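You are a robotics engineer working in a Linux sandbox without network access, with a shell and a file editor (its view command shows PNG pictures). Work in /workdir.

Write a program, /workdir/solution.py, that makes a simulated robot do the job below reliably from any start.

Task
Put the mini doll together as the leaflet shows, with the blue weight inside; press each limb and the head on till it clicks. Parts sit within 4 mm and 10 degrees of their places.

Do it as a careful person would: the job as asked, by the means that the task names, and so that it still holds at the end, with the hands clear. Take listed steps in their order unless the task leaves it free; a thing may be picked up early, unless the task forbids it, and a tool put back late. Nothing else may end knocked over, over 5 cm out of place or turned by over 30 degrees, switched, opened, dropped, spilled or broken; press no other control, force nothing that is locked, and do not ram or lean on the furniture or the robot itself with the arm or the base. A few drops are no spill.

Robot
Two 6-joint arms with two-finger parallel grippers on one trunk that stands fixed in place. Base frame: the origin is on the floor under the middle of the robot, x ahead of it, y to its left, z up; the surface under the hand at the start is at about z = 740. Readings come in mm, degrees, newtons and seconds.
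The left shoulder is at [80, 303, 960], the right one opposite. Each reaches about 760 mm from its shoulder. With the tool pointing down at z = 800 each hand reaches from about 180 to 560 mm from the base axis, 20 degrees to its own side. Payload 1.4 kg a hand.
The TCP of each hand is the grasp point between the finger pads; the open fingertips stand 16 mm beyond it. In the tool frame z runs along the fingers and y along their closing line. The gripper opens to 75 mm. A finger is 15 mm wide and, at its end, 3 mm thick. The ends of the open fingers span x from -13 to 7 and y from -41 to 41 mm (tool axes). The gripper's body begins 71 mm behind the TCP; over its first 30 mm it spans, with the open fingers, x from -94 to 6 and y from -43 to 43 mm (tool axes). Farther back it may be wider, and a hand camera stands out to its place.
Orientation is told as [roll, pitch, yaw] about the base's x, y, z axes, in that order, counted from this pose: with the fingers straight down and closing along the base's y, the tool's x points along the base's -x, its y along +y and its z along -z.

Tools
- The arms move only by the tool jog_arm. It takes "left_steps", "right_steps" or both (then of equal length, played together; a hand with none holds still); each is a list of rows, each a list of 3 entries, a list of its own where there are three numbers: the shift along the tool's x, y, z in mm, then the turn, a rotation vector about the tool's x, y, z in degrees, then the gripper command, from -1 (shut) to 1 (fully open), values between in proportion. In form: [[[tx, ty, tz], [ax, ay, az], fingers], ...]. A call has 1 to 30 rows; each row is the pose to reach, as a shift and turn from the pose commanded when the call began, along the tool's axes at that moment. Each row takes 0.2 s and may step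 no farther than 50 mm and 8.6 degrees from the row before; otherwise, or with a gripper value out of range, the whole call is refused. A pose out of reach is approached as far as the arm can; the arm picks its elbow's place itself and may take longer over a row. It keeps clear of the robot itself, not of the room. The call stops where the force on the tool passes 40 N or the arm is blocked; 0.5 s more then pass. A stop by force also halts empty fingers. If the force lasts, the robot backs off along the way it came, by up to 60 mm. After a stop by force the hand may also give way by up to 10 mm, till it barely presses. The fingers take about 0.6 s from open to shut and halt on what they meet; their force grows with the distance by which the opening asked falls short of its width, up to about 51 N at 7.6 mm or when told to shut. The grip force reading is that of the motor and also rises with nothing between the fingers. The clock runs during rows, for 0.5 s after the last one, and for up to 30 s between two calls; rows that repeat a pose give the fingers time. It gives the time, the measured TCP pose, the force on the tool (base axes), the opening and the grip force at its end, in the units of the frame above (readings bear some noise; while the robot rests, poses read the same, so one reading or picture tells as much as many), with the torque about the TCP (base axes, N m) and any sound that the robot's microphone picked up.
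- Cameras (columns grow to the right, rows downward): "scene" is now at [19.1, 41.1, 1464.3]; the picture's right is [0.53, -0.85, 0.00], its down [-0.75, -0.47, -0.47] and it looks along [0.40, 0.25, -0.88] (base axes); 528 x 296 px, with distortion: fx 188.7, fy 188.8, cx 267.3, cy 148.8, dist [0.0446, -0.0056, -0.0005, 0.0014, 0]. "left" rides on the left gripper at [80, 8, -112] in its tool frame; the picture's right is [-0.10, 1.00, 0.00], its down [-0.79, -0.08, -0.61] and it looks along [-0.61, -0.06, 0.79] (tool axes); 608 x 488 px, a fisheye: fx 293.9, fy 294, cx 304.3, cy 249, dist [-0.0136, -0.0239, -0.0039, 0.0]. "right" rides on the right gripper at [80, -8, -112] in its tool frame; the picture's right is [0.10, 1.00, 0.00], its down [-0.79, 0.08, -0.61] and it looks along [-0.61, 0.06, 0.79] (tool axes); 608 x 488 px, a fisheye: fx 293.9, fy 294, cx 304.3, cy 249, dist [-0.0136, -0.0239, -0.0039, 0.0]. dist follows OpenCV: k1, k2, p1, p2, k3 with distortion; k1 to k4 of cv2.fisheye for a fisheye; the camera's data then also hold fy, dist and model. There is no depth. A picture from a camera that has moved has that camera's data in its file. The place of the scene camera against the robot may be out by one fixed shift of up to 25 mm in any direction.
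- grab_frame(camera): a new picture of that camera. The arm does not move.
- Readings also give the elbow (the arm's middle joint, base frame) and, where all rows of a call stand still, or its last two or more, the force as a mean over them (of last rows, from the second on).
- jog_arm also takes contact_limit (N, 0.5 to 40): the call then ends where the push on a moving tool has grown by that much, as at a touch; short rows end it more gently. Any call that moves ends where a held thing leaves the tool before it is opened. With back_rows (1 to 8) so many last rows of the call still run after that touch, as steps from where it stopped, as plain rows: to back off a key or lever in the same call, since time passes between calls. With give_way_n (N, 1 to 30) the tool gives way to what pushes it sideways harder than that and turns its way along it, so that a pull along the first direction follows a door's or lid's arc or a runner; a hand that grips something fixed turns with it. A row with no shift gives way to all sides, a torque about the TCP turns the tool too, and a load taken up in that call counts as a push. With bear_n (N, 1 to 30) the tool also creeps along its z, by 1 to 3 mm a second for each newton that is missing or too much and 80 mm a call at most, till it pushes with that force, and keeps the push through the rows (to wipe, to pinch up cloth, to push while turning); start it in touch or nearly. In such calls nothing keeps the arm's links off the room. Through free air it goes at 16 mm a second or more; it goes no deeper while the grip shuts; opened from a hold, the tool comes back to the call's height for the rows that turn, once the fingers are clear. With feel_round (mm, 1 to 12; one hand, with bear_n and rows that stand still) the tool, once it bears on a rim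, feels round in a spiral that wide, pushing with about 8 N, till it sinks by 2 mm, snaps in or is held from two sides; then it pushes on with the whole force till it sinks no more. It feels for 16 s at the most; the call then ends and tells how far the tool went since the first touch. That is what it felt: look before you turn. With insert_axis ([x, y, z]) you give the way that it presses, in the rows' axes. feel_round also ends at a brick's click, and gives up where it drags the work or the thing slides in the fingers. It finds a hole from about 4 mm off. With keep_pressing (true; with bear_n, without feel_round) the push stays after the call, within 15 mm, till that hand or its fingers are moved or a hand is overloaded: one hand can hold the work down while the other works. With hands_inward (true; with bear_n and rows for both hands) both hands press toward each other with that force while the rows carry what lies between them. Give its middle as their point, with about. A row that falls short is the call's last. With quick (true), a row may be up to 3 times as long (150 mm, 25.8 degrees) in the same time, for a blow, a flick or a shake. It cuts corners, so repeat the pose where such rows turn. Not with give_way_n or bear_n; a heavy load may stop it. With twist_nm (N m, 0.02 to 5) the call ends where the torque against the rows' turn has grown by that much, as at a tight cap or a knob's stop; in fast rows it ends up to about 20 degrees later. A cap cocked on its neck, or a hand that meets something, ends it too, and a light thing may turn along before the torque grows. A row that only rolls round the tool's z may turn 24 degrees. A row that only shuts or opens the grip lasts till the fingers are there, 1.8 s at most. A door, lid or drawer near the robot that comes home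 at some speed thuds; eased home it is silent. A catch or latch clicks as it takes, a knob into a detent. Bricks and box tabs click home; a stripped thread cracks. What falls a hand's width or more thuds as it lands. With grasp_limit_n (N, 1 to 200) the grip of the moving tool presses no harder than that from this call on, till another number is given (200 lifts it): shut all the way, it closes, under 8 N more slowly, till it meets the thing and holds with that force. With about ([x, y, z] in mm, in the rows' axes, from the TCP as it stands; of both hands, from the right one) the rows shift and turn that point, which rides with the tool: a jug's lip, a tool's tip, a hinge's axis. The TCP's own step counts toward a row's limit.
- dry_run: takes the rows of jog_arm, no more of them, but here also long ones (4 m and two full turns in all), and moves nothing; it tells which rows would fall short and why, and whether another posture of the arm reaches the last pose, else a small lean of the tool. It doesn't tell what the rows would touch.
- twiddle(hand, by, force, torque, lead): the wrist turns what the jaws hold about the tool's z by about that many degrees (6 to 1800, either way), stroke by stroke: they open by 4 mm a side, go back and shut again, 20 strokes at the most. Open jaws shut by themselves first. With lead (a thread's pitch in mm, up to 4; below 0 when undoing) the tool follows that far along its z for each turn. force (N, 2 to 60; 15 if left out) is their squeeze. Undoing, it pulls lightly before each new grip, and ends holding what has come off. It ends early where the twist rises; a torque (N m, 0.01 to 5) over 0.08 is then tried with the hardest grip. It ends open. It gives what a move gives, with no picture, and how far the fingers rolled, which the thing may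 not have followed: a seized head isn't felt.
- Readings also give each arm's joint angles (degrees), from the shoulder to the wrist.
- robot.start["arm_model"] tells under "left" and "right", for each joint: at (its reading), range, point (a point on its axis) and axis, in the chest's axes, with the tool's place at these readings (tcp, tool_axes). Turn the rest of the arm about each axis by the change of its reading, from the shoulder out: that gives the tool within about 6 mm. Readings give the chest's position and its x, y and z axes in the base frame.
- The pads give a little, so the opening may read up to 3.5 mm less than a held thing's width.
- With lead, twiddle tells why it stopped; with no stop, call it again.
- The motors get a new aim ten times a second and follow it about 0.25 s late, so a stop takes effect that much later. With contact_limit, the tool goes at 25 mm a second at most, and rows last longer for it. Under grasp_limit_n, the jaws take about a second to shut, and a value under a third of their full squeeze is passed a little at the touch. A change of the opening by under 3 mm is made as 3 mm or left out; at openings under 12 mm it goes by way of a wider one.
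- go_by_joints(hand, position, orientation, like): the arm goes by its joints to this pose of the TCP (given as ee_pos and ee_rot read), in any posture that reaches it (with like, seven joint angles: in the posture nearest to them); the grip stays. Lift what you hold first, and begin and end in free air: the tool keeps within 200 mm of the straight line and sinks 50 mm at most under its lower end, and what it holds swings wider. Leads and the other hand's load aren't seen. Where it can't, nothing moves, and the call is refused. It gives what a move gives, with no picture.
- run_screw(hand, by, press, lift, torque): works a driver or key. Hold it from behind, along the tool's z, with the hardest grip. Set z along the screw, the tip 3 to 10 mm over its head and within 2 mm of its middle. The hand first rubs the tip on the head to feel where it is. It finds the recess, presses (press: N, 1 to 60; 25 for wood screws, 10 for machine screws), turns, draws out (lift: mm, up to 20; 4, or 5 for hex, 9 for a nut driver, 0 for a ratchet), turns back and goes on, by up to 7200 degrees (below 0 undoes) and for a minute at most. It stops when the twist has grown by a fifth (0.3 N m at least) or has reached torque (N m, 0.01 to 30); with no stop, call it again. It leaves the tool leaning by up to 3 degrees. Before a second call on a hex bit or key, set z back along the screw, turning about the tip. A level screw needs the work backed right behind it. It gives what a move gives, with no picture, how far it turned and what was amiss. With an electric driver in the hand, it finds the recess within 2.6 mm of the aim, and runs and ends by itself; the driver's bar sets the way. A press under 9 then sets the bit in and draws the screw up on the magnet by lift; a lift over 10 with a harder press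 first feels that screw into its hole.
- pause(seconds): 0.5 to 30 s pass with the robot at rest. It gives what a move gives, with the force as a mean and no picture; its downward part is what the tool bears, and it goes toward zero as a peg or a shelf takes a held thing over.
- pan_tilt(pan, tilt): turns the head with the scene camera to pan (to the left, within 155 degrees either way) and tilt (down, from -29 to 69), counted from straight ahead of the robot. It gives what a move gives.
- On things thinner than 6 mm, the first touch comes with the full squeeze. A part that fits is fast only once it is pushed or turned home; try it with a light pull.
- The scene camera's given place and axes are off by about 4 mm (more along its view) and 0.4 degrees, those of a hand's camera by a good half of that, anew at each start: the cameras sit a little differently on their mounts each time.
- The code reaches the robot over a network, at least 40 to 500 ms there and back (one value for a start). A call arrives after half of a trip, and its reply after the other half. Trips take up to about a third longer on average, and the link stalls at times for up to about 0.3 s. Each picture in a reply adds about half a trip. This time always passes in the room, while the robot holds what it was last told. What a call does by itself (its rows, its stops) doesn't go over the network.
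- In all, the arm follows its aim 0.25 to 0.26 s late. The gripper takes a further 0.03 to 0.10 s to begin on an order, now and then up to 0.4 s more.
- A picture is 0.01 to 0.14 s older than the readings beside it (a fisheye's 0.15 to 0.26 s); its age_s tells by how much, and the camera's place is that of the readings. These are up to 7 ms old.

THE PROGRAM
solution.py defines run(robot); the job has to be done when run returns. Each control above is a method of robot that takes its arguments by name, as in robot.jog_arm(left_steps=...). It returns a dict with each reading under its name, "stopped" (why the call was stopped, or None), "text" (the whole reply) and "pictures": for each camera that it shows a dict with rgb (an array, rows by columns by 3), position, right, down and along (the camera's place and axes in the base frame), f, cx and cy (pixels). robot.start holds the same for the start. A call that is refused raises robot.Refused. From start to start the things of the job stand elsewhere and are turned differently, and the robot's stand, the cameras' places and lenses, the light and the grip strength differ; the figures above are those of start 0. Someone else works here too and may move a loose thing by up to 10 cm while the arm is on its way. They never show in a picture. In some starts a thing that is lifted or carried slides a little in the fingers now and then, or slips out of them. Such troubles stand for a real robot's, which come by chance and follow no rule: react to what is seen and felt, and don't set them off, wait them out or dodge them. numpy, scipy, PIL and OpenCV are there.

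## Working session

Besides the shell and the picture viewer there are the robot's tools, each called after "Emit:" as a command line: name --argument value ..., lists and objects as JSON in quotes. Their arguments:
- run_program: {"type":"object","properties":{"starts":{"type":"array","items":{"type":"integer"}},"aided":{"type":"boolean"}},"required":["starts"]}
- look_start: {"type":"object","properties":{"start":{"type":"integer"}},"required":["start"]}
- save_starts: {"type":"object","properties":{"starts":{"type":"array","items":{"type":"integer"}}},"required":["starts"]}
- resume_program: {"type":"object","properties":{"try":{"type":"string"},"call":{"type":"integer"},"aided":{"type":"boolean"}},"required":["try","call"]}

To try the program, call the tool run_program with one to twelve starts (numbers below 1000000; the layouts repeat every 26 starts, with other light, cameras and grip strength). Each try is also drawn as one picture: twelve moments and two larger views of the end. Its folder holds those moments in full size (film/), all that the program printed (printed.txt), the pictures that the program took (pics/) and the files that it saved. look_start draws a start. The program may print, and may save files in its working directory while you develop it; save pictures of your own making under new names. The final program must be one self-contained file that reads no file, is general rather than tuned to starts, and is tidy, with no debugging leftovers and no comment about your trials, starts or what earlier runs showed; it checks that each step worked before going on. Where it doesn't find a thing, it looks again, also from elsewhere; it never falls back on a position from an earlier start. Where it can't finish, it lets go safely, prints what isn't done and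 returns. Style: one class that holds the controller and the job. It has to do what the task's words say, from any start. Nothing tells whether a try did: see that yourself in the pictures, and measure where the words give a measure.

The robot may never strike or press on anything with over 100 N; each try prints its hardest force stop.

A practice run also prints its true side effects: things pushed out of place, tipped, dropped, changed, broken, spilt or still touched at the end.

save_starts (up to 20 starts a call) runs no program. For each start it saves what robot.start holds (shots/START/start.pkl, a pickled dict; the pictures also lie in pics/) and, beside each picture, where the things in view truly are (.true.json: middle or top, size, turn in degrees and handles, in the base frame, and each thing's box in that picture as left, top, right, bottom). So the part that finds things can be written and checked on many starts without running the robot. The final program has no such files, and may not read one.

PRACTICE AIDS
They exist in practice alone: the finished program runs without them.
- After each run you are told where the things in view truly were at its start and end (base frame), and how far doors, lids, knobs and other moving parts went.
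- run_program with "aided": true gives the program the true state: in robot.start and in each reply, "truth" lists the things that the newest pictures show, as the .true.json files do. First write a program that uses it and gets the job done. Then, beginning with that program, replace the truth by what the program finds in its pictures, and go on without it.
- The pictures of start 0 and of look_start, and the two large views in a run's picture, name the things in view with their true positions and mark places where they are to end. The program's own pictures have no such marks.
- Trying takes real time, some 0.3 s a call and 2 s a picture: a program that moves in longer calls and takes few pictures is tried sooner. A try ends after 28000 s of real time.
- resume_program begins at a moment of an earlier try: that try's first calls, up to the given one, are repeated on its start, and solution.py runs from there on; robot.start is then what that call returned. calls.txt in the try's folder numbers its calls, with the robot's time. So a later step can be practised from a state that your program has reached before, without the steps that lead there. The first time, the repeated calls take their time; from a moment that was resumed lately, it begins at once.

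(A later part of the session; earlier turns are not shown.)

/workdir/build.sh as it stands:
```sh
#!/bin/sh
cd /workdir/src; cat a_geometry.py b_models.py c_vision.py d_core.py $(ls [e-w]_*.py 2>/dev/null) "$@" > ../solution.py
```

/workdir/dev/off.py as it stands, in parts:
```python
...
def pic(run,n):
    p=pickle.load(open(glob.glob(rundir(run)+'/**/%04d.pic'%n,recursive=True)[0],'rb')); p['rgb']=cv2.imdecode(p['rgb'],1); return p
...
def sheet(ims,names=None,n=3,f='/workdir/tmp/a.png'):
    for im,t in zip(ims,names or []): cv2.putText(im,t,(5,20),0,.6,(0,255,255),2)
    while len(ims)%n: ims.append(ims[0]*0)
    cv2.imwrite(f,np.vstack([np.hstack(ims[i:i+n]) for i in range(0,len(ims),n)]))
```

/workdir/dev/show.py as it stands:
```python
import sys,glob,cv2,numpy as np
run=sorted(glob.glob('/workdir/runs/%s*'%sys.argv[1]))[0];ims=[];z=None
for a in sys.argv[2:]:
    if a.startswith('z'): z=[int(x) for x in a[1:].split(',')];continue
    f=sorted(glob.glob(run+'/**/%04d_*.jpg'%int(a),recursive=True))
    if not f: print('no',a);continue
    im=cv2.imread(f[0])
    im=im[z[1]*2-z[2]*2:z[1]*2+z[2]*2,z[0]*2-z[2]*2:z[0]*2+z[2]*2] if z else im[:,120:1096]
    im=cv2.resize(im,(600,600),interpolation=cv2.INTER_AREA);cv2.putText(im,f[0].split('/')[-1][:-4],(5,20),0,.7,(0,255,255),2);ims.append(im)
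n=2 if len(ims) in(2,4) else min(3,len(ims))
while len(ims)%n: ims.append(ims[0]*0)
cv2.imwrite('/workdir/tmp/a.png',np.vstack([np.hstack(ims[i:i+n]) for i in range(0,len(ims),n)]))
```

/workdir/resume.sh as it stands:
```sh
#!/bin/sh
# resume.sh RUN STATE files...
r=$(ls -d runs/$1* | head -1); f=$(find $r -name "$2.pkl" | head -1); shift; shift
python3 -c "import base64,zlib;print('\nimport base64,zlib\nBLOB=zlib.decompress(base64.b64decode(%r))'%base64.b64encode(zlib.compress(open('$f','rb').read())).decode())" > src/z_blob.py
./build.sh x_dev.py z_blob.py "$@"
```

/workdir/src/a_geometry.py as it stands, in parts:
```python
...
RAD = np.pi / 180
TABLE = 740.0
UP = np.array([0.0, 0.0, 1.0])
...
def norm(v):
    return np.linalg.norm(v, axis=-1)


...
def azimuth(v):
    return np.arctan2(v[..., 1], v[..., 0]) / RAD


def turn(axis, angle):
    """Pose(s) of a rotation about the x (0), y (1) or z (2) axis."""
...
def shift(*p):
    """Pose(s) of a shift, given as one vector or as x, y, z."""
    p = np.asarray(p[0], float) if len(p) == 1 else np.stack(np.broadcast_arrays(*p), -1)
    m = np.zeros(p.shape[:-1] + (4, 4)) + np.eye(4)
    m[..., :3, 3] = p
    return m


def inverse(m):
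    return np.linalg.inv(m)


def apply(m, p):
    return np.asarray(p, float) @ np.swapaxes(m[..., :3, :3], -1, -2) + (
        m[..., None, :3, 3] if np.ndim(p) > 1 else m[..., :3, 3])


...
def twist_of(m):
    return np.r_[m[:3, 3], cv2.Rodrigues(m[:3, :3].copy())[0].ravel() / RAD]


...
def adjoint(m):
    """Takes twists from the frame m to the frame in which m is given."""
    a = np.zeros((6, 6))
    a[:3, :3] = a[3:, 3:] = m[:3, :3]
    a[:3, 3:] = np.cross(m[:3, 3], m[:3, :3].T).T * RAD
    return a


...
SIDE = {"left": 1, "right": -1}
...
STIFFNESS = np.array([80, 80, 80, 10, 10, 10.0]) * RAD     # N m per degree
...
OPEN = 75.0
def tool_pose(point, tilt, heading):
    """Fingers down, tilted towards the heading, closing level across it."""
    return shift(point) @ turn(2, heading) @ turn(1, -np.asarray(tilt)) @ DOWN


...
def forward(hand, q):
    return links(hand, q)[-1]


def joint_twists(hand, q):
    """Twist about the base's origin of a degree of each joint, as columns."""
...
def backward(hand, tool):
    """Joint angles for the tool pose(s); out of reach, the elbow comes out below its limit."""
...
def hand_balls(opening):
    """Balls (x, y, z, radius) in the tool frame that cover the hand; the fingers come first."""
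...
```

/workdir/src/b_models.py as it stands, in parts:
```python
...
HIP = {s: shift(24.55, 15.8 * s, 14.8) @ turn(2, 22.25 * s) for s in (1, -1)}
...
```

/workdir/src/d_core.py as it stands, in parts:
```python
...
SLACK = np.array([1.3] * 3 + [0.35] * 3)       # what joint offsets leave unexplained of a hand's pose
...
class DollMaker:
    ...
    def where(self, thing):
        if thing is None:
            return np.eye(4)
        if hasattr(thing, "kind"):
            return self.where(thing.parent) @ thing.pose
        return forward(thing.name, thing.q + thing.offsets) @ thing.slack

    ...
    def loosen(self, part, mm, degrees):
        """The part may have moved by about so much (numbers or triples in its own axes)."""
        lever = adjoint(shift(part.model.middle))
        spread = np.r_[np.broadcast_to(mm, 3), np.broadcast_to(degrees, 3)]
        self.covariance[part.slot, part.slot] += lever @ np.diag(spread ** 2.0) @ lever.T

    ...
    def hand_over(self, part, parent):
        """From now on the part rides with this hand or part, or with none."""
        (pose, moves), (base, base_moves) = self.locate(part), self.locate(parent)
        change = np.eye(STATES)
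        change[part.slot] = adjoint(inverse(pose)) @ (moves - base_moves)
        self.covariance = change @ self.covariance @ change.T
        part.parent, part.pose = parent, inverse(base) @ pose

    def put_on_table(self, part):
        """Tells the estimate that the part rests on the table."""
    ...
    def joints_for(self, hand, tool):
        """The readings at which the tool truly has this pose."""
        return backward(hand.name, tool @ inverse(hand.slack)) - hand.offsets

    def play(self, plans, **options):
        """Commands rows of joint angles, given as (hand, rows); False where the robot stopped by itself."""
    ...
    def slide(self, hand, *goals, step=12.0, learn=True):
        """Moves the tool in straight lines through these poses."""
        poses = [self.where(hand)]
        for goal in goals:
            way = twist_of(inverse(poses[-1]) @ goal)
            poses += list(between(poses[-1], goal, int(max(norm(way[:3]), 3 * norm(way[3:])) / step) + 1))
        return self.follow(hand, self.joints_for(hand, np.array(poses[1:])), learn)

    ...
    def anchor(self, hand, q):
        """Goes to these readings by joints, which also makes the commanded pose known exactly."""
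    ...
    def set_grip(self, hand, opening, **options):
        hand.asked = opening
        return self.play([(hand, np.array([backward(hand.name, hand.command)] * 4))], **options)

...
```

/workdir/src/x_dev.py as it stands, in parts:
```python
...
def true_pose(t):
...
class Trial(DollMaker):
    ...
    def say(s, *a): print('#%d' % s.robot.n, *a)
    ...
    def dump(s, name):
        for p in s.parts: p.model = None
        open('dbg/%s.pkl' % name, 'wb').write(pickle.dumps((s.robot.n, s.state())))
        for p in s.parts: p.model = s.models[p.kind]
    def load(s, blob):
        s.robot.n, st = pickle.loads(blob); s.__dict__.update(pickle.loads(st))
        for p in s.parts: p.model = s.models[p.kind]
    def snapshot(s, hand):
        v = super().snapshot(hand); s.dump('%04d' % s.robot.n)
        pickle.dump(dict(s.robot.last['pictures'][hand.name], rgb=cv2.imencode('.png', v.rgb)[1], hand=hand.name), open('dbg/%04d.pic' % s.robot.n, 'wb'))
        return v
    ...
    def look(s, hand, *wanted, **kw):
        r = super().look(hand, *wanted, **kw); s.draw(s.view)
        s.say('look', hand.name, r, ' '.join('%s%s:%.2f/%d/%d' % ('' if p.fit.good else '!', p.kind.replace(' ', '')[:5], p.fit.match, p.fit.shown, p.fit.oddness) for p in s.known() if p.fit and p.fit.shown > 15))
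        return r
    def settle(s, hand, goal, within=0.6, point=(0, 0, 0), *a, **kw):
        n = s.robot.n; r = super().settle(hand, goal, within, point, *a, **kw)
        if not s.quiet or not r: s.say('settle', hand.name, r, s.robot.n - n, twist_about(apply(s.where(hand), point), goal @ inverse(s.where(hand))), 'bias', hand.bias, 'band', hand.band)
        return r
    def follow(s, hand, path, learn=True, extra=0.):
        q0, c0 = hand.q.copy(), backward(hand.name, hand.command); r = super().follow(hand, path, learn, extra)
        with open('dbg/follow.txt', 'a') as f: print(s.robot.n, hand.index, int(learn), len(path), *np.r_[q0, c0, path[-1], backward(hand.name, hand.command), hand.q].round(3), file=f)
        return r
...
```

```bash
cd /workdir; cat > tmp/c.py <<'E'
import sys,re; sys.path.insert(0,'dev')
from off import *
def balls(P, op): b = hand_balls(op); return np.c_[apply(P, b[:, :3]), b[:, 3]]
def gap(a, b): return (norm(a[:, None, :3] - b[None, :, :3]) - a[:, None, 3] - b[None, :, 3]).min()
def guard(A,Q,oa,oq):
    out=[]
    for p in ((75,-50.42,-140.81,10.84,.9,20.64),(38,-94,-88.2,7.84,.22,-15.9)):
        B=hand_balls(p[0]);p=p[1:]
        X=np.concatenate([apply(inverse(A)@Q,B[:,:3]),apply(inverse(Q)@A,B[:,:3])],1); r=np.r_[B[:,3],B[:,3]]
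        d=np.c_[np.hypot(X[...,0]-p[0],X[...,1]*p[3]).ravel()-p[2],(X[...,2]-p[1]).ravel()]
        out.append(((norm(np.maximum(d,0))+np.minimum(d.max(1),0)).reshape(len(X),-1)-r-p[4]).min(1))
    return out
def loaded(h,q,f,pt): return q+(adjoint(shift(-pt))@joint_twists(h,q))[:3].T@f/RAD/1000/STIFFNESS
for limb, seat, G, hz in (('leg', shift(29, 0, 14.8), tool_pose((56, 0, 5.5), 50, 180), 35), ('arm', shift(28, 0, 68), tool_pose((22, 0, 8), 50, 180), 65)):
    for phi in (90, 115, 135, 155, 180):
        for tilt in (35, 48, 58,66):
            out = []
            for share, down in ((1, 0),(1, .5), (.7, .7), (.4, 1), (0, 1.1)):
                T = shift(480, 0, TABLE) @ turn(2, phi / 2 + 180)
                B = T @ seat @ G; A = tool_pose((480, 0, TABLE + hz), tilt, -phi / 2)
                qL, qR = backward('left', A), backward('right', B); ax = -T[:3, 0]; pt = (T @ seat)[:3, 3]
                fs = np.arange(40.)
                PR = forward('right', np.array([loaded('right', qR, ax * x, pt) for x in fs]))
                PL = forward('left', np.array([loaded('left', qL, -ax * x * share - UP * x * down, A[:3, 3]) for x in fs]))
                out.append('%d/%d'%tuple(np.r_[g<0,True].argmax() for g in guard(PL,PR,48,24)))
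            print(limb, phi, tilt, 'gap %.0f' % gap(balls(A, 50), balls(B, 24)), out)
E
python3 tmp/c.py
```

```text
leg 90 35 gap 20 ['6/7', '6/6', '6/6', '9/6', '38/40']
leg 90 48 gap 19 ['8/10', '40/11', '40/40', '40/40', '40/40']
leg 90 58 gap 22 ['40/40', '40/40', '40/40', '40/40', '40/40']
leg 90 66 gap 24 ['40/40', '40/40', '40/40', '40/40', '40/40']
leg 115 35 gap 13 ['10/9', '9/12', '13/15', '40/40', '40/40']
leg 115 48 gap 26 ['15/11', '40/40', '40/40', '40/40', '40/40']
leg 115 58 gap 32 ['40/40', '40/40', '40/40', '40/40', '40/40']
leg 115 66 gap 38 ['40/40', '40/40', '40/40', '40/40', '40/40']
leg 135 35 gap 16 ['14/11', '13/11', '17/17', '39/40', '40/40']
leg 135 48 gap 28 ['18/16', '40/40', '40/40', '40/40', '40/40']
leg 135 58 gap 41 ['24/23', '40/40', '40/40', '40/40', '40/40']
leg 135 66 gap 46 ['40/40', '40/40', '40/40', '40/40', '40/40']
leg 155 35 gap 13 ['17/13', '17/12', '21/20', '23/40', '40/40']
leg 155 48 gap 35 ['22/21', '24/18', '26/40', '40/40', '40/40']
leg 155 58 gap 52 ['27/24', '26/40', '40/40', '40/40', '40/40']
leg 155 66 gap 51 ['30/30', '40/40', '40/40', '40/40', '40/40']
leg 180 35 gap 25 ['17/12', '17/14', '26/19', '27/23', '35/40']
leg 180 48 gap 49 ['21/20', '25/19', '31/27', '40/40', '40/40']
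leg 180 58 gap 64 ['25/22', '31/29', '33/33', '40/40', '40/40']
leg 180 66 gap 62 ['28/33', '32/33', '40/40', '40/40', '40/40']
arm 90 35 gap -14 ['1/2', '1/2', '1/2', '1/2', '1/2']
arm 90 48 gap -7 ['2/2', '2/1', '2/1', '40/1', '40/1']
arm 90 58 gap -13 ['40/8', '40/40', '40/40', '40/40', '40/40']
arm 90 66 gap -5 ['40/40', '40/40', '40/40', '40/40', '40/40']
arm 115 35 gap -13 ['4/3', '3/3', '4/3', '4/12', '10/36']
arm 115 48 gap -10 ['7/9', '11/9', '40/40', '40/40', '40/40']
arm 115 58 gap -2 ['40/18', '40/40', '40/40', '40/40', '40/40']
arm 115 66 gap 8 ['40/40', '40/40', '40/40', '40/40', '40/40']
arm 135 35 gap -11 ['7/3', '6/5', '8/12', '11/15', '14/40']
arm 135 48 gap -4 ['11/9', '13/12', '16/11', '40/40', '40/40']
arm 135 58 gap 7 ['17/15', '40/40', '40/40', '40/40', '40/40']
arm 135 66 gap 11 ['40/40', '40/40', '40/40', '40/40', '40/40']
arm 155 35 gap -14 ['10/5', '9/6', '13/13', '14/37', '17/37']
arm 155 48 gap 1 ['15/10', '16/13', '18/18', '20/40', '40/40']
arm 155 58 gap 18 ['20/19', '19/18', '21/40', '40/40', '40/40']
arm 155 66 gap 18 ['22/22', '21/40', '40/40', '40/40', '40/40']
arm 180 35 gap -1 ['11/7', '10/5', '16/11', '19/16', '22/30']
arm 180 48 gap 15 ['15/13', '20/14', '22/23', '23/40', '38/40']
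arm 180 58 gap 31 ['19/17', '22/26', '25/40', '40/40', '40/40']
arm 180 66 gap 29 ['22/26', '24/23', '40/40', '40/40', '40/40']
```

```bash
cd /workdir; cat > src/e12.py <<'E'


def run(robot):
    s = Trial(robot); L, R = s.hands; torso = s.torso
    leg = [p for p in s.parts if p.parent is torso][0]
    def up(M, d): return shift(0, 0, d) @ M
    def jm(h, q):
        n = int(np.abs(q - h.q).max() / 6) + 1; s.follow(h, np.linspace(h.q, q, n + 1)[1:])
    def rel(): return twist_of(inverse(s.where(torso) @ HIP[-1]) @ s.where(leg))
    def slacken(k):
        for h in s.hands:
            i = np.arange(6, 12) + h.slot.start; s.covariance[i, i] += (k * SLACK) ** 2
    def see(k=.7): slacken(k); a = rel(); s.look(L, torso, leg); s.look(R, torso, leg); s.say('read', a, 'seen', rel())
    s.slide(L, up(s.where(L), -6), learn=False); s.set_grip(L, OPEN); s.hand_over(torso, None); s.loosen(torso, 1, 2); s.put_on_table(torso); s.look(L, torso)
    s.slide(L, up(s.where(L) @ shift(0, 0, -70), 30)); s.look(L, torso)
    H = tool_pose((0, 0, 42), 55, -22.25 + 45); print(s.joints_for(L, s.where(torso) @ H))
    jm(L, s.joints_for(L, up(s.where(torso) @ H @ shift(0, 0, -80), 40))); s.slide(L, s.where(torso) @ H @ shift(0, 0, -55)); s.look(L, torso)
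    s.slide(L, s.where(torso) @ H, step=8); s.look(L, torso); s.settle(L, s.where(torso) @ H, 1)
    s.set_grip(L, 0); s.loosen(torso, 1, 2); s.hand_over(torso, L); s.look(L, torso); s.say('holder', L.opening, twist_of(s.where(torso)))
    G = tool_pose((56, 0, 5.5), 50, 180); s.look(R, leg)
    s.slide(R, up(s.where(leg) @ G, 30)); s.look(R, leg); s.slide(R, s.where(leg) @ G, step=6); s.look(R, leg); s.settle(R, s.where(leg) @ G, 1)
    s.set_grip(R, 0); s.hand_over(leg, R); s.loosen(leg, 1, 2); see(); s.dump('in')
    seat = s.where(torso) @ HIP[-1]; ax = -seat[:3, 0]; pt = seat[:3, 3]; base = s.where(torso)[:3, 3]
    qL = L.q.copy(); cL = backward('left', L.command); cR = backward('right', R.command); qR = R.q.copy(); f0 = 0
    def push(fs): return s.play([(R, np.array([cR + s.loaded(R, qR, ax * x, pt) - qR - R.bias for x in fs])), (L, np.array([cL + s.loaded(L, qL, -ax * x * .7, pt) + s.loaded(L, qL, -UP * .7 * x, base) - 2 * (qL + L.bias) for x in fs]))])
    def pulse(f): return push(np.r_[np.linspace(f0, f, 7)[1:], f, f, np.linspace(f, f0, 7)[1:], f0])
    for f in (4, 7, 9, 11, 13, 15, 17, 19, 21, 24, 27):
        if f < 10: ok = push(np.r_[np.linspace(f0, f, 5)[1:], f]); f0 = f
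        else: ok = pulse(f)
        click = 'click' in s.sounds
        s.say('f', f, R.force, L.force, 'dqL', L.q - qL, 'dqR', R.q - qR); s.loosen(leg, .3, .5); s.loosen(torso, .3, .5); see()
        if not ok or click: break
    if ok: push(np.linspace(f0, 0, 10))
    see(2)
    s.set_grip(R, 45); s.hand_over(leg, torso); s.loosen(leg, 1, 3); see()
    s.slide(R, shift(0, 0, 80) @ s.where(R)); see()
    s.slide(L, shift(0, 0, 30) @ s.where(L)); s.loosen(leg, 1, 3); see(); s.dump('end')
E
./resume.sh 022 end e12.py; tail -3 runs/022_start13/calls.txt
```

```text
94 131.8 s jog_arm
95 133.2 s jog_arm
96 133.4 s grab_frame
```

Emit:
resume_program --try "022_start13" --call 96 --aided true

```text
start 13: the program ran to its end; ended at 253 s after 84 calls; force stops 0; side effects: md torso is still touched; picture: runs/024_start13/film.png
truly, at the start (base frame, mm): mini doll torso middle [491.0, 185.0, 788.0], turned 13.0 degrees; body weight middle [683.0, -12.0, 781.0], turned 3.0 degrees; mini doll leg middle [511.0, 100.0, 758.0], turned -18.0 degrees; mini doll leg middle [472.0, -202.0, 758.0], turned 7.0 degrees; mini doll arm middle [627.0, 139.0, 750.0], turned 150.0 degrees; mini doll arm middle [666.0, -172.0, 750.0], turned -169.0 degrees; mini doll head middle [676.0, -291.0, 774.0], turned 17.0 degrees
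truly, at the end (base frame, mm): mini doll torso middle [473.0, -24.0, 809.0], turned -34.0 degrees; body weight middle [683.0, -12.0, 781.0], turned 3.0 degrees; mini doll leg middle [511.0, 99.0, 758.0], turned -18.0 degrees; mini doll leg middle [411.0, -57.0, 781.0], turned -69.0 degrees; mini doll arm middle [666.0, -172.0, 750.0], turned -169.0 degrees; mini doll head middle [676.0, -291.0, 774.0], turned 17.0 degrees; magnetic soother middle [686.0, -74.0, 748.0], turned -96.0 degrees; leaflet middle [878.0, -186.0, 873.0], turned -92.0 degrees
 1.64] seen [-1.96  0.3  -0.    0.01  0.12  1.66]
#160 f 21 [-5.1 -2.3 -1.1] [4.1 2.  4.5] dqL [ 0.16  0.12  0.43 -0.11 -0.72  2.02] dqR [ 0.19  0.02 -0.55 -0.41  0.22  1.26]
#161 look left False torso:0.58/324/0 !leg:0.01/50/0 !lefta:0.31/184/0
#162 look right True torso:0.54/60/0 head:0.83/95/0 weigh:0.98/139/0 leg:0.76/117/0 leg:0.90/117/0 lefta:0.72/145/0 sooth:0.67/47/0
#162 read [-2.33  0.22  0.06 -0.08  0.37  1.48] seen [-1.45  0.29  0.09 -0.11  0.12  1.54]
#163 f 24 [-5.6 -2.5 -0.6] [2.2 2.4 4.7] dqL [ 0.14  0.1   0.54 -0.29 -0.7   2.14] dqR [ 0.28  0.1  -0.63 -0.42  0.37  1.37]
#164 look left False torso:0.58/323/0 !leg:0.17/69/3 !lefta:0.32/184/0
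#165 look right True torso:0.56/54/0 head:0.81/95/0 weigh:0.98/142/0 leg:0.78/116/0 leg:0.84/116/0 lefta:0.75/146/0 sooth:0.66/47/0
#165 read [-1.51  0.12  0.11 -0.11  0.13  1.34] seen [-1.12  0.08  0.07 -0.08 -0.    1.36]
#166 f 27 [-4.9 -2.8 -1.9] [5.3 2.5 5.2] dqL [ 0.09  0.17  0.49 -0.36 -0.91  2.24] dqR [ 0.16  0.03 -0.6  -0.37  0.25  1.36]
#167 look left False torso:0.58/321/0 !leg:0.00/45/0 !lefta:0.28/180/0
#168 look right True torso:0.58/61/0 head:0.80/93/0 weigh:0.98/142/0 leg:0.87/118/0 leg:0.85/103/0 lefta:0.75/145/0 sooth:0.68/47/0
#168 read [-1.06  0.43  0.08 -0.21  0.21  1.31] seen [-0.43  0.02  0.49 -0.26  0.12  1.23]
#170 look left False torso:0.58/321/0 !leg:0.35/69/0 lefta:0.55/175/1 sooth:0.76/58/0
#171 look right True torso:0.56/64/1 head:0.83/94/0 weigh:0.98/142/0 leg:0.87/116/0 leg:0.82/111/0 lefta:0.76/146/0 sooth:0.68/47/0
#171 read [ 5.96 -2.55 -3.27 -0.93 -0.96  1.12] seen [ 4.09 -0.72  0.75  0.42 -0.81  1.35]
#173 look left False torso:0.56/331/0 !leg:0.25/115/4 lefta:0.52/185/0 sooth:0.69/56/0
#174 look right True torso:0.72/44/1 head:0.82/94/0 weigh:0.97/69/0 leg:0.78/48/0 leg:0.78/193/1 lefta:0.81/144/0 sooth:0.67/47/0
#174 read [ 5.25 -1.44  1.26  0.12 -1.44  2.09] seen [ 5.86 -0.24 -0.15  0.48 -1.58 -0.24]
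#176 look left False torso:0.55/342/0 !leg:0.44/182/4 lefta:0.49/184/0 sooth:0.70/57/0
#177 look right True torso:0.75/241/5 weigh:0.98/141/0 leg:0.91/112/0 leg:0.95/235/3 lefta:0.89/150/0 sooth:0.86/50/0
#177 read [ 5.86 -0.24 -0.15  0.48 -1.58 -0.24] seen [ 2.22 -0.23  0.15  0.61 -1.41 -0.57]
#179 look left False torso:0.55/352/0 !leg:0.44/162/2 lefta:0.57/187/0
#180 look right True torso:0.67/227/0 weigh:0.98/141/0 leg:0.85/142/0 leg:0.95/220/0 lefta:0.88/149/0 sooth:0.83/50/0
#180 read [ 2.22 -0.23  0.15  0.61 -1.41 -0.57] seen [ 2.46 -0.49  0.44  0.89 -1.09 -0.39]
```

```bash
cd /workdir; grep -v "look " runs/024_start13/printed.txt | cut -c1-200;  python3 dev/show.py 024 z304,249,220 123 149 170 176 150 177
```

```text
[ 26.7   59.23  70.22  30.65  36.33 -66.44]
#120 settle left False 14 [ 4.54 -1.8   3.94  0.84 -0.7  -0.34] bias [-0.06 -0.4  -0.02 -0.6  -0.11  0.02] band [0.22 0.48 0.48 0.38 0.53 0.42]
#122 holder 62.4 [ 481.44  -30.9   740.94    1.53   -2.24 -121.83]
#132 settle right True 5 [-0.83 -0.23  0.11  0.45  0.07  0.43] bias [ 0.05 -0.08 -0.19  0.04  0.11  0.07] band [0.25 0.41 0.45 0.44 0.45 0.33]
#135 read [ 2.07 -0.62 -0.22  1.39  1.39  2.92] seen [ 2.1  -0.12 -0.65  0.5   0.37  3.21]
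#136 f 4 [-3.5 -1.5 -0.5] [2.6 0.7 2.2] dqL [ 0.31  0.11 -0.18  0.6  -0.14  0.41] dqR [ 0.1   0.02 -0.09 -0.34 -0.1  -0.06]
#138 read [-3.78 -0.42  0.86  1.16  1.36  3.56] seen [-2.49  0.62 -0.04  0.59  0.76  3.51]
#139 f 7 [-5.1 -3.5 -0.9] [2.9 1.7 4.2] dqL [ 0.39  0.11  0.1   0.4  -0.39  0.76] dqR [ 0.05 -0.05 -0.21 -0.33 -0.19 -0.  ]
#141 read [-5.67  1.48  1.58  0.69  1.39  3.45] seen [-4.51  1.01 -0.1   0.56  1.03  3.23]
#142 jog_arm ['heard: snap']
#142 f 9 [-5.7 -3.1 -1.7] [6.9 1.2 6.9] dqL [ 0.38  0.1   0.25  0.22 -0.5   1.22] dqR [ 0.13 -0.06 -0.33 -0.29 -0.01  0.3 ]
#144 read [-6.08  1.3   0.64  0.65  1.45  2.77] seen [-5.03  0.97 -0.01  0.38  1.09  2.69]
#145 f 11 [-6.2 -3.  -0.9] [3.  2.3 5. ] dqL [ 0.38  0.04  0.33  0.2  -0.4   1.39] dqR [ 0.05  0.03 -0.41 -0.4   0.12  0.56]
#147 read [-5.56  2.32  0.08  0.41  1.19  2.21] seen [-4.41  0.85 -0.24  0.25  0.51  2.35]
#148 f 13 [-6.1 -4.4 -1.3] [6.6 1.  5.4] dqL [ 0.34  0.14  0.08  0.43 -0.42  1.36] dqR [ 0.16 -0.05 -0.43 -0.3   0.17  0.75]
#150 read [-4.06 -0.12 -0.14  0.18  0.55  2.3 ] seen [-3.43  0.87 -0.22  0.27  0.37  2.1 ]
#151 f 15 [-6.5 -2.9 -1.6] [4.5 1.8 6.2] dqL [ 0.27  0.05  0.46 -0.01 -0.5   1.77] dqR [ 0.14 -0.04 -0.5  -0.22  0.17  0.97]
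#153 read [-3.69  1.6   0.18  0.19  0.58  1.67] seen [-3.15  0.6  -0.06  0.02  0.32  1.81]
#154 f 17 [-6.1 -3.  -1.3] [3.  1.8 4.3] dqL [ 0.24  0.18  0.12  0.42 -0.57  1.62] dqR [ 0.13  0.   -0.5  -0.35  0.12  1.1 ]
#156 read [-3.24  0.47 -0.11 -0.03  0.49  1.83] seen [-2.56  0.46 -0.    0.01  0.23  1.82]
#157 f 19 [-6.4 -3.1 -1.6] [1.5 2.3 5.7] dqL [ 0.2   0.21  0.17  0.3  -0.57  1.8 ] dqR [ 0.15  0.   -0.58 -0.25  0.09  1.22]
#159 read [-2.68  0.38  0.46 -0.03  0.3   1.64] seen [-1.96  0.3  -0.    0.01  0.12  1.66]
#160 f 21 [-5.1 -2.3 -1.1] [4.1 2.  4.5] dqL [ 0.16  0.12  0.43 -0.11 -0.72  2.02] dqR [ 0.19  0.02 -0.55 -0.41  0.22  1.26]
#162 read [-2.33  0.22  0.06 -0.08  0.37  1.48] seen [-1.45  0.29  0.09 -0.11  0.12  1.54]
#163 f 24 [-5.6 -2.5 -0.6] [2.2 2.4 4.7] dqL [ 0.14  0.1   0.54 -0.29 -0.7   2.14] dqR [ 0.28  0.1  -0.63 -0.42  0.37  1.37]
#165 read [-1.51  0.12  0.11 -0.11  0.13  1.34] seen [-1.12  0.08  0.07 -0.08 -0.    1.36]
#166 f 27 [-4.9 -2.8 -1.9] [5.3 2.5 5.2] dqL [ 0.09  0.17  0.49 -0.36 -0.91  2.24] dqR [ 0.16  0.03 -0.6  -0.37  0.25  1.36]
#168 read [-1.06  0.43  0.08 -0.21  0.21  1.31] seen [-0.43  0.02  0.49 -0.26  0.12  1.23]
#171 read [ 5.96 -2.55 -3.27 -0.93 -0.96  1.12] seen [ 4.09 -0.72  0.75  0.42 -0.81  1.35]
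#174 read [ 5.25 -1.44  1.26  0.12 -1.44  2.09] seen [ 5.86 -0.24 -0.15  0.48 -1.58 -0.24]
#177 read [ 5.86 -0.24 -0.15  0.48 -1.58 -0.24] seen [ 2.22 -0.23  0.15  0.61 -1.41 -0.57]
#180 read [ 2.22 -0.23  0.15  0.61 -1.41 -0.57] seen [ 2.46 -0.49  0.44  0.89 -1.09 -0.39]
```

View /workdir/tmp/a.png

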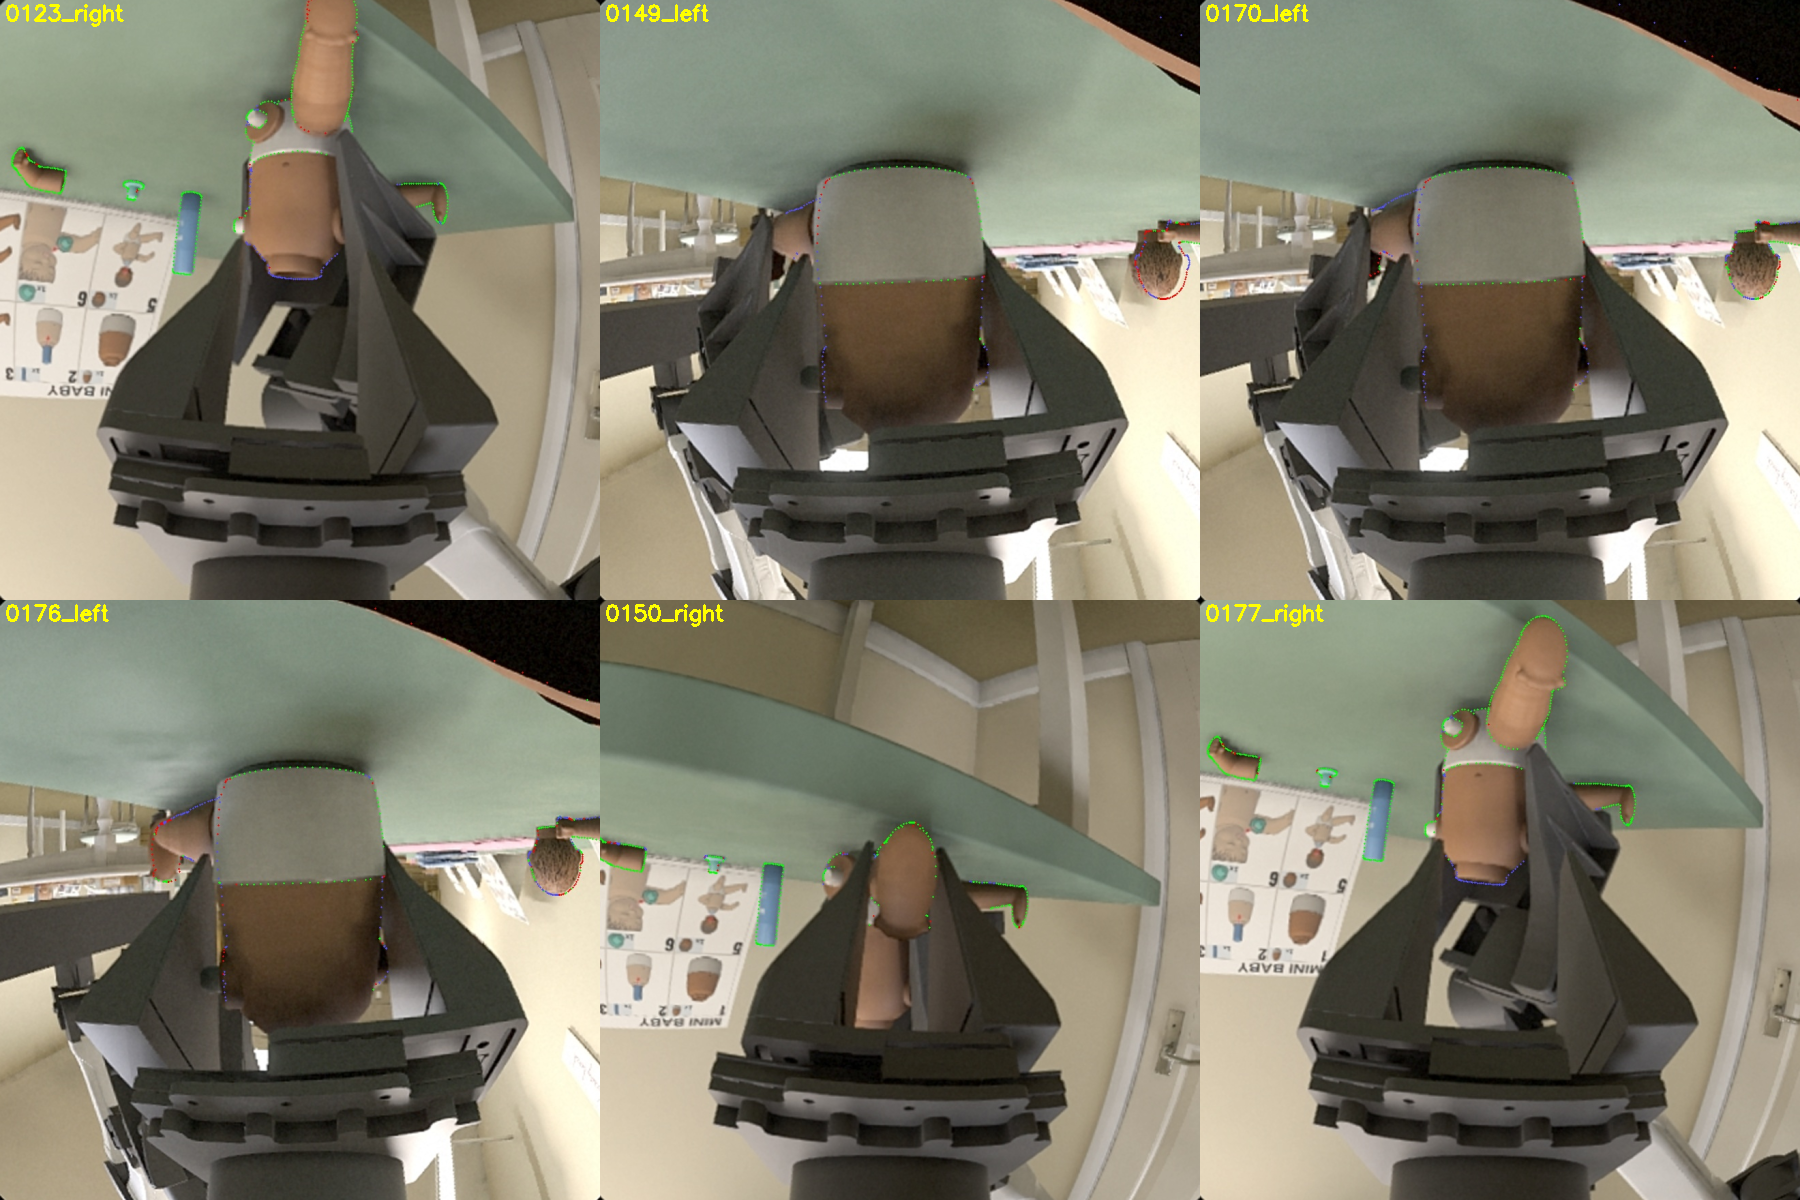

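```bash
cd /workdir; cat > tmp/c.py <<'E'
import sys,re; sys.path.insert(0,'dev')
from off import *
ims=[]
for run,n,c in (('024',123,(310,125)),('024',177,(300,135)),('024',180,(300,150)),('024',134,(235,195)),('024',176,(235,195)),('024',179,(235,195))):
    try: p=pic(run,n)
    except Exception as e: print(n,e); continue
    im=cv2.getRectSubPix(p['rgb'],(100,100),c); im=(255*(im/255.)**.7).astype(np.uint8)
    ims.append(cv2.resize(im,(500,500),interpolation=cv2.INTER_CUBIC)[...,::-1].copy())
sheet(ims)
E
python3 tmp/c.py; grep -n "truth\|leg'" runs/024_start13/printed.txt | head
```

```text
(no output)
```

View /workdir/tmp/a.png

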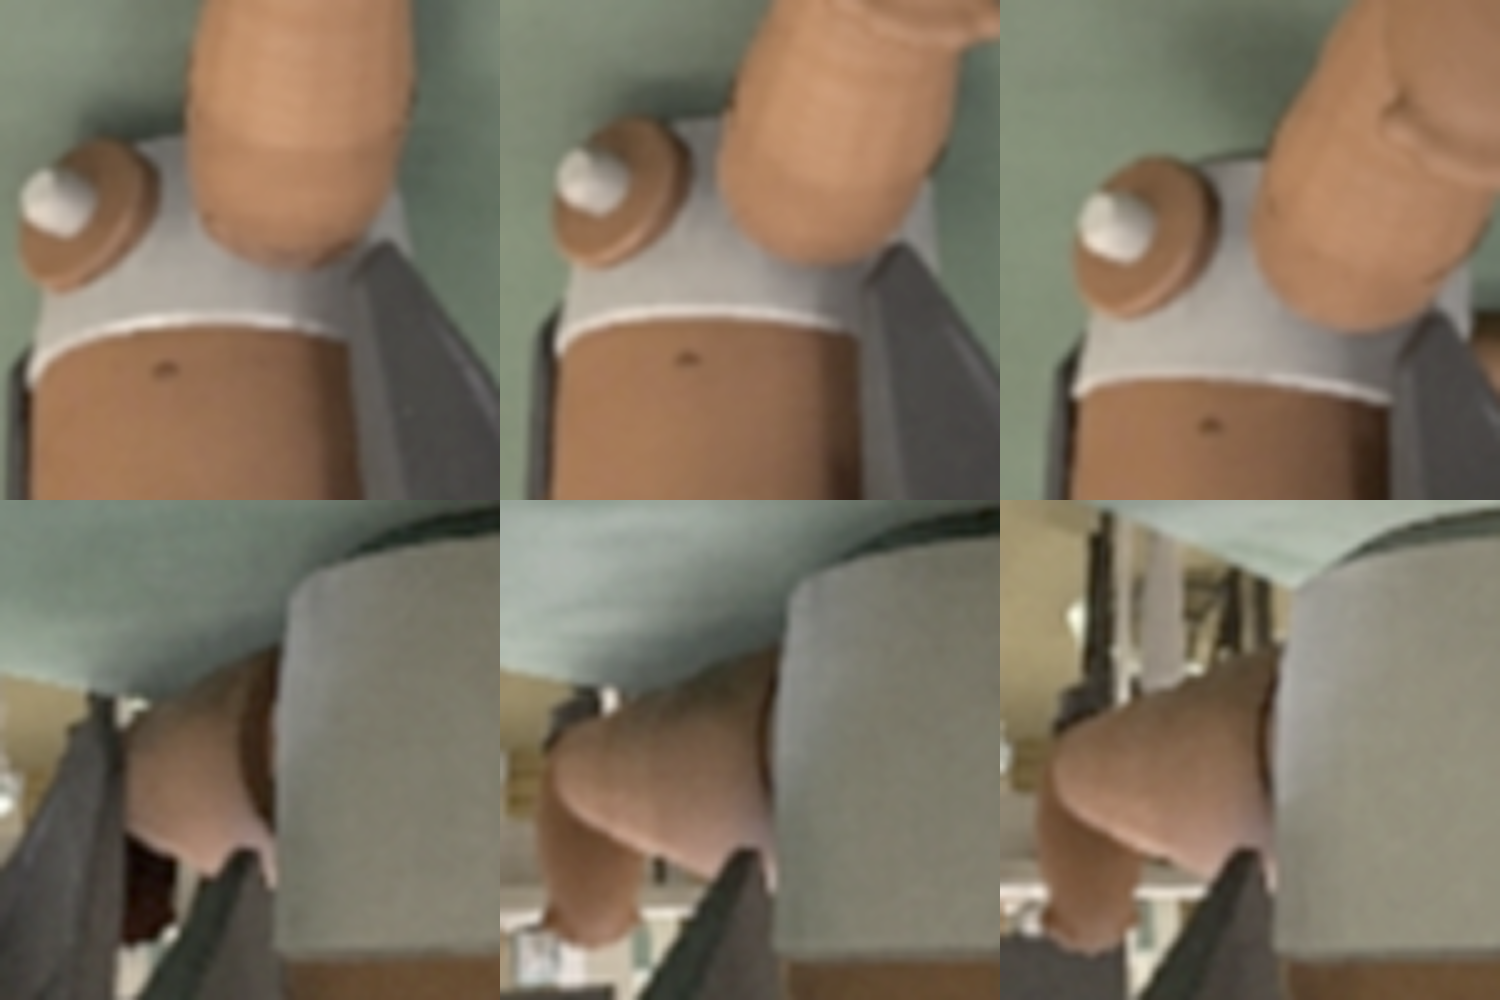

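```bash
cd /workdir; cat > tmp/c.py <<'E'
import sys,re; sys.path.insert(0,'dev')
from off import *
Ls=pickle.load(open('tmp/layouts.pkl','rb'))
for n in range(26):
    st=pickle.load(open('shots/%d/start.pkl'%n,'rb'))
    row=[]
    for t in Ls[n]:
        k=t['name'].split()[-1]
        if k in('torso','weight','head','soother','leaflet'):
            _,P=true_pose(t); r=min(norm(P[:2,3]-[60,300*s]) for s in(1,-1))
            row.append('%s(%d,%d,%d|%d)'%(k[:2],*t['centre'][:2],azimuth(P[:3,0]) if k!='leaflet' else t['yaw'],r))
    print(n,np.round(st['left_ee_pos']).astype(int),np.round(st['right_ee_pos']).astype(int),np.round(st['left_ee_rot'])[2],' '.join(row))
print(set(t['name'] for L in Ls.values() for t in L))
E
python3 tmp/c.py
```

```text
0 [334 350 995] [273   3 994] -0.0 to(356,137,-59|337) we(318,423,0|285) he(477,162,127|441) so(275,152,0|261)
1 [ 279  184 1031] [ 290 -418  992] -0.0 to(461,117,55|440) we(426,59,0|438) he(654,-128,123|619) so(606,50,0|600)
2 [ 287  171 1026] [ 280 -437  991] -0.0 to(526,49,34|529) we(664,341,0|605) he(510,-201,-81|460) so(411,132,0|389)
3 [298 152 994] [ 275 -446  991] -0.0 to(467,197,169|419) we(239,188,0|211) he(383,-374,140|333) so(274,-285,0|214) le(652,34,-100|649)
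4 [293 414 994] [ 392 -303  884] 0.0 to(396,417,-40|355) we(649,274,0|589) he(517,125,-33|487) so(583,32,0|587)
5 [307 246 994] [ 289 -415  991] -0.0 to(438,81,7|436) we(536,220,0|482) he(705,-42,1|692) so(655,-134,0|617)
6 [319 237 994] [263 -74 994] -0.0 to(329,128,131|319) we(442,182,0|399) he(493,-136,170|464) so(499,34,0|513)
7 [ 281  180 1033] [ 294 -411  990] -0.0 to(534,263,-85|475) we(709,36,0|700) he(681,-245,-153|625)
8 [352 229 994] [267 -62 994] -0.0 to(381,165,12|348) we(510,328,0|450) he(645,-178,-115|598) so(421,62,0|432)
9 [275 446 992] [ 288 -167 1019] 0.0 to(519,-178,96|474) we(483,-23,0|505) he(600,-282,-147|542)
10 [336 308 993] [ 309 -372  994] -0.0 to(464,153,129|429) we(543,154,0|504) he(646,204,-33|591) so(607,-91,0|585)
11 [264 291 993] [271 -11 996] -0.0 to(414,358,16|358) we(448,94,0|439) he(553,-160,165|514) so(350,114,0|344)
12 [290 267 994] [ 309 -372  991] -0.0 to(450,279,169|390) we(478,-22,0|502) he(534,52,126|536) so(336,82,0|351)
13 [332 212 995] [ 278 -439  990] -0.0 to(491,185,-77|446) we(683,-12,0|686) he(676,-291,-73|615)
14 [302 139 994] [ 300 -146 1018] -0.0 to(545,-193,76|496) we(744,110,0|709) he(503,100,-14|483) so(672,-137,0|633)
15 [308 247 994] [262 -81 994] -0.0 to(479,90,-2|468) we(725,358,0|667) he(594,-159,-116|553) so(665,-93,0|639)
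16 [334 213 995] [ 295 -412  990] -0.0 to(431,127,-44|409) we(495,359,0|438) he(480,-130,-58|452) so(539,-234,0|483)
17 [281 179 994] [ 295 -409  990] -0.0 to(558,302,76|498) we(714,120,0|678) he(563,-190,116|515) so(698,48,0|685)
18 [288 174 994] [ 289 -423  990] 0.0 to(493,92,121|480) we(583,181,0|536) he(542,-188,9|492) so(526,16,0|545)
19 [290 164 995] [ 281 -436  991] -0.0 to(532,62,-78|528) we(469,186,0|424) he(533,-199,134|484) so(446,35,0|468)
20 [288 270 994] [268 -49 995] -0.0 to(395,266,-46|336) we(527,280,0|467) he(557,9,7|574) so(340,-84,0|353)
21 [ 276  187 1024] [ 277 -439  993] -0.0 to(506,93,-173|491) we(469,-15,0|498) he(548,-301,149|489) so(590,63,0|580)
22 [253 471 991] [262 -82 993] 0.0 to(519,-201,98|469) we(686,264,0|627) he(564,76,25|550) so(633,66,0|618)
23 [269 288 993] [ 398 -302  883] -0.0 to(470,26,-127|493) we(120,460,0|170) he(551,206,-22|497) so(341,157,0|315) le(461,559,-55|477)
24 [ 280  343 1016] [ 308 -374  988] -1.0 to(467,152,52|433) we(395,305,0|335) he(594,211,-138|542) so(621,91,0|598)
25 [288 168 994] [264 -66 995] -0.0 to(462,-209,-19|412) we(406,365,0|352) he(527,106,-174|507) so(416,268,0|357)
{'magnetic soother', 'pink baby t-shirt', 'mini doll leg', 'leaflet', 'mini doll torso', 'mini doll head', 'body weight', 'mini doll arm'}
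```

```bash
cd /workdir; cat > src/e13.py <<'E'


def run(robot):
    s = Trial(robot); L, R = s.hands
    def jm(h, q):
        n = int(np.abs(q - h.q).max() / 8) + 1; s.follow(h, np.linspace(h.q, q, n + 1)[1:])
    def at(h, x, y, z, t, a): g = SIDE[h.name]; return backward(h.name, tool_pose((x, y * g, z), t, a * g))
    for h in s.hands:
        s.anchor(h, h.q)
        jm(h, backward(h.name, shift(0, 0, 1030 - s.where(h)[2, 3]) @ s.where(h))) if s.where(h)[2, 3] < 950 else 0
    for h in (R, L): jm(h, at(h, 330, 330, 1030, -10, 10))
    for h in s.hands:
        for p in ((200, 520, 1030, -5, 55), (330, 330, 1030, -10, 10), (330, 100, 1030, -10, -15), (410, 100, 1030, 20, -15), (420, 300, 1030, 20, 0)):
            jm(h, at(h, *p)); s.snapshot(h)
        jm(h, at(h, 300, 360, 1030, 0, 10))
    pickle.dump(robot.grab_frame(camera='scene')['pictures']['scene'], open('dbg/scene.pk', 'wb'))
E
./build.sh x_dev.py e13.py
```

```text
(no output)
```

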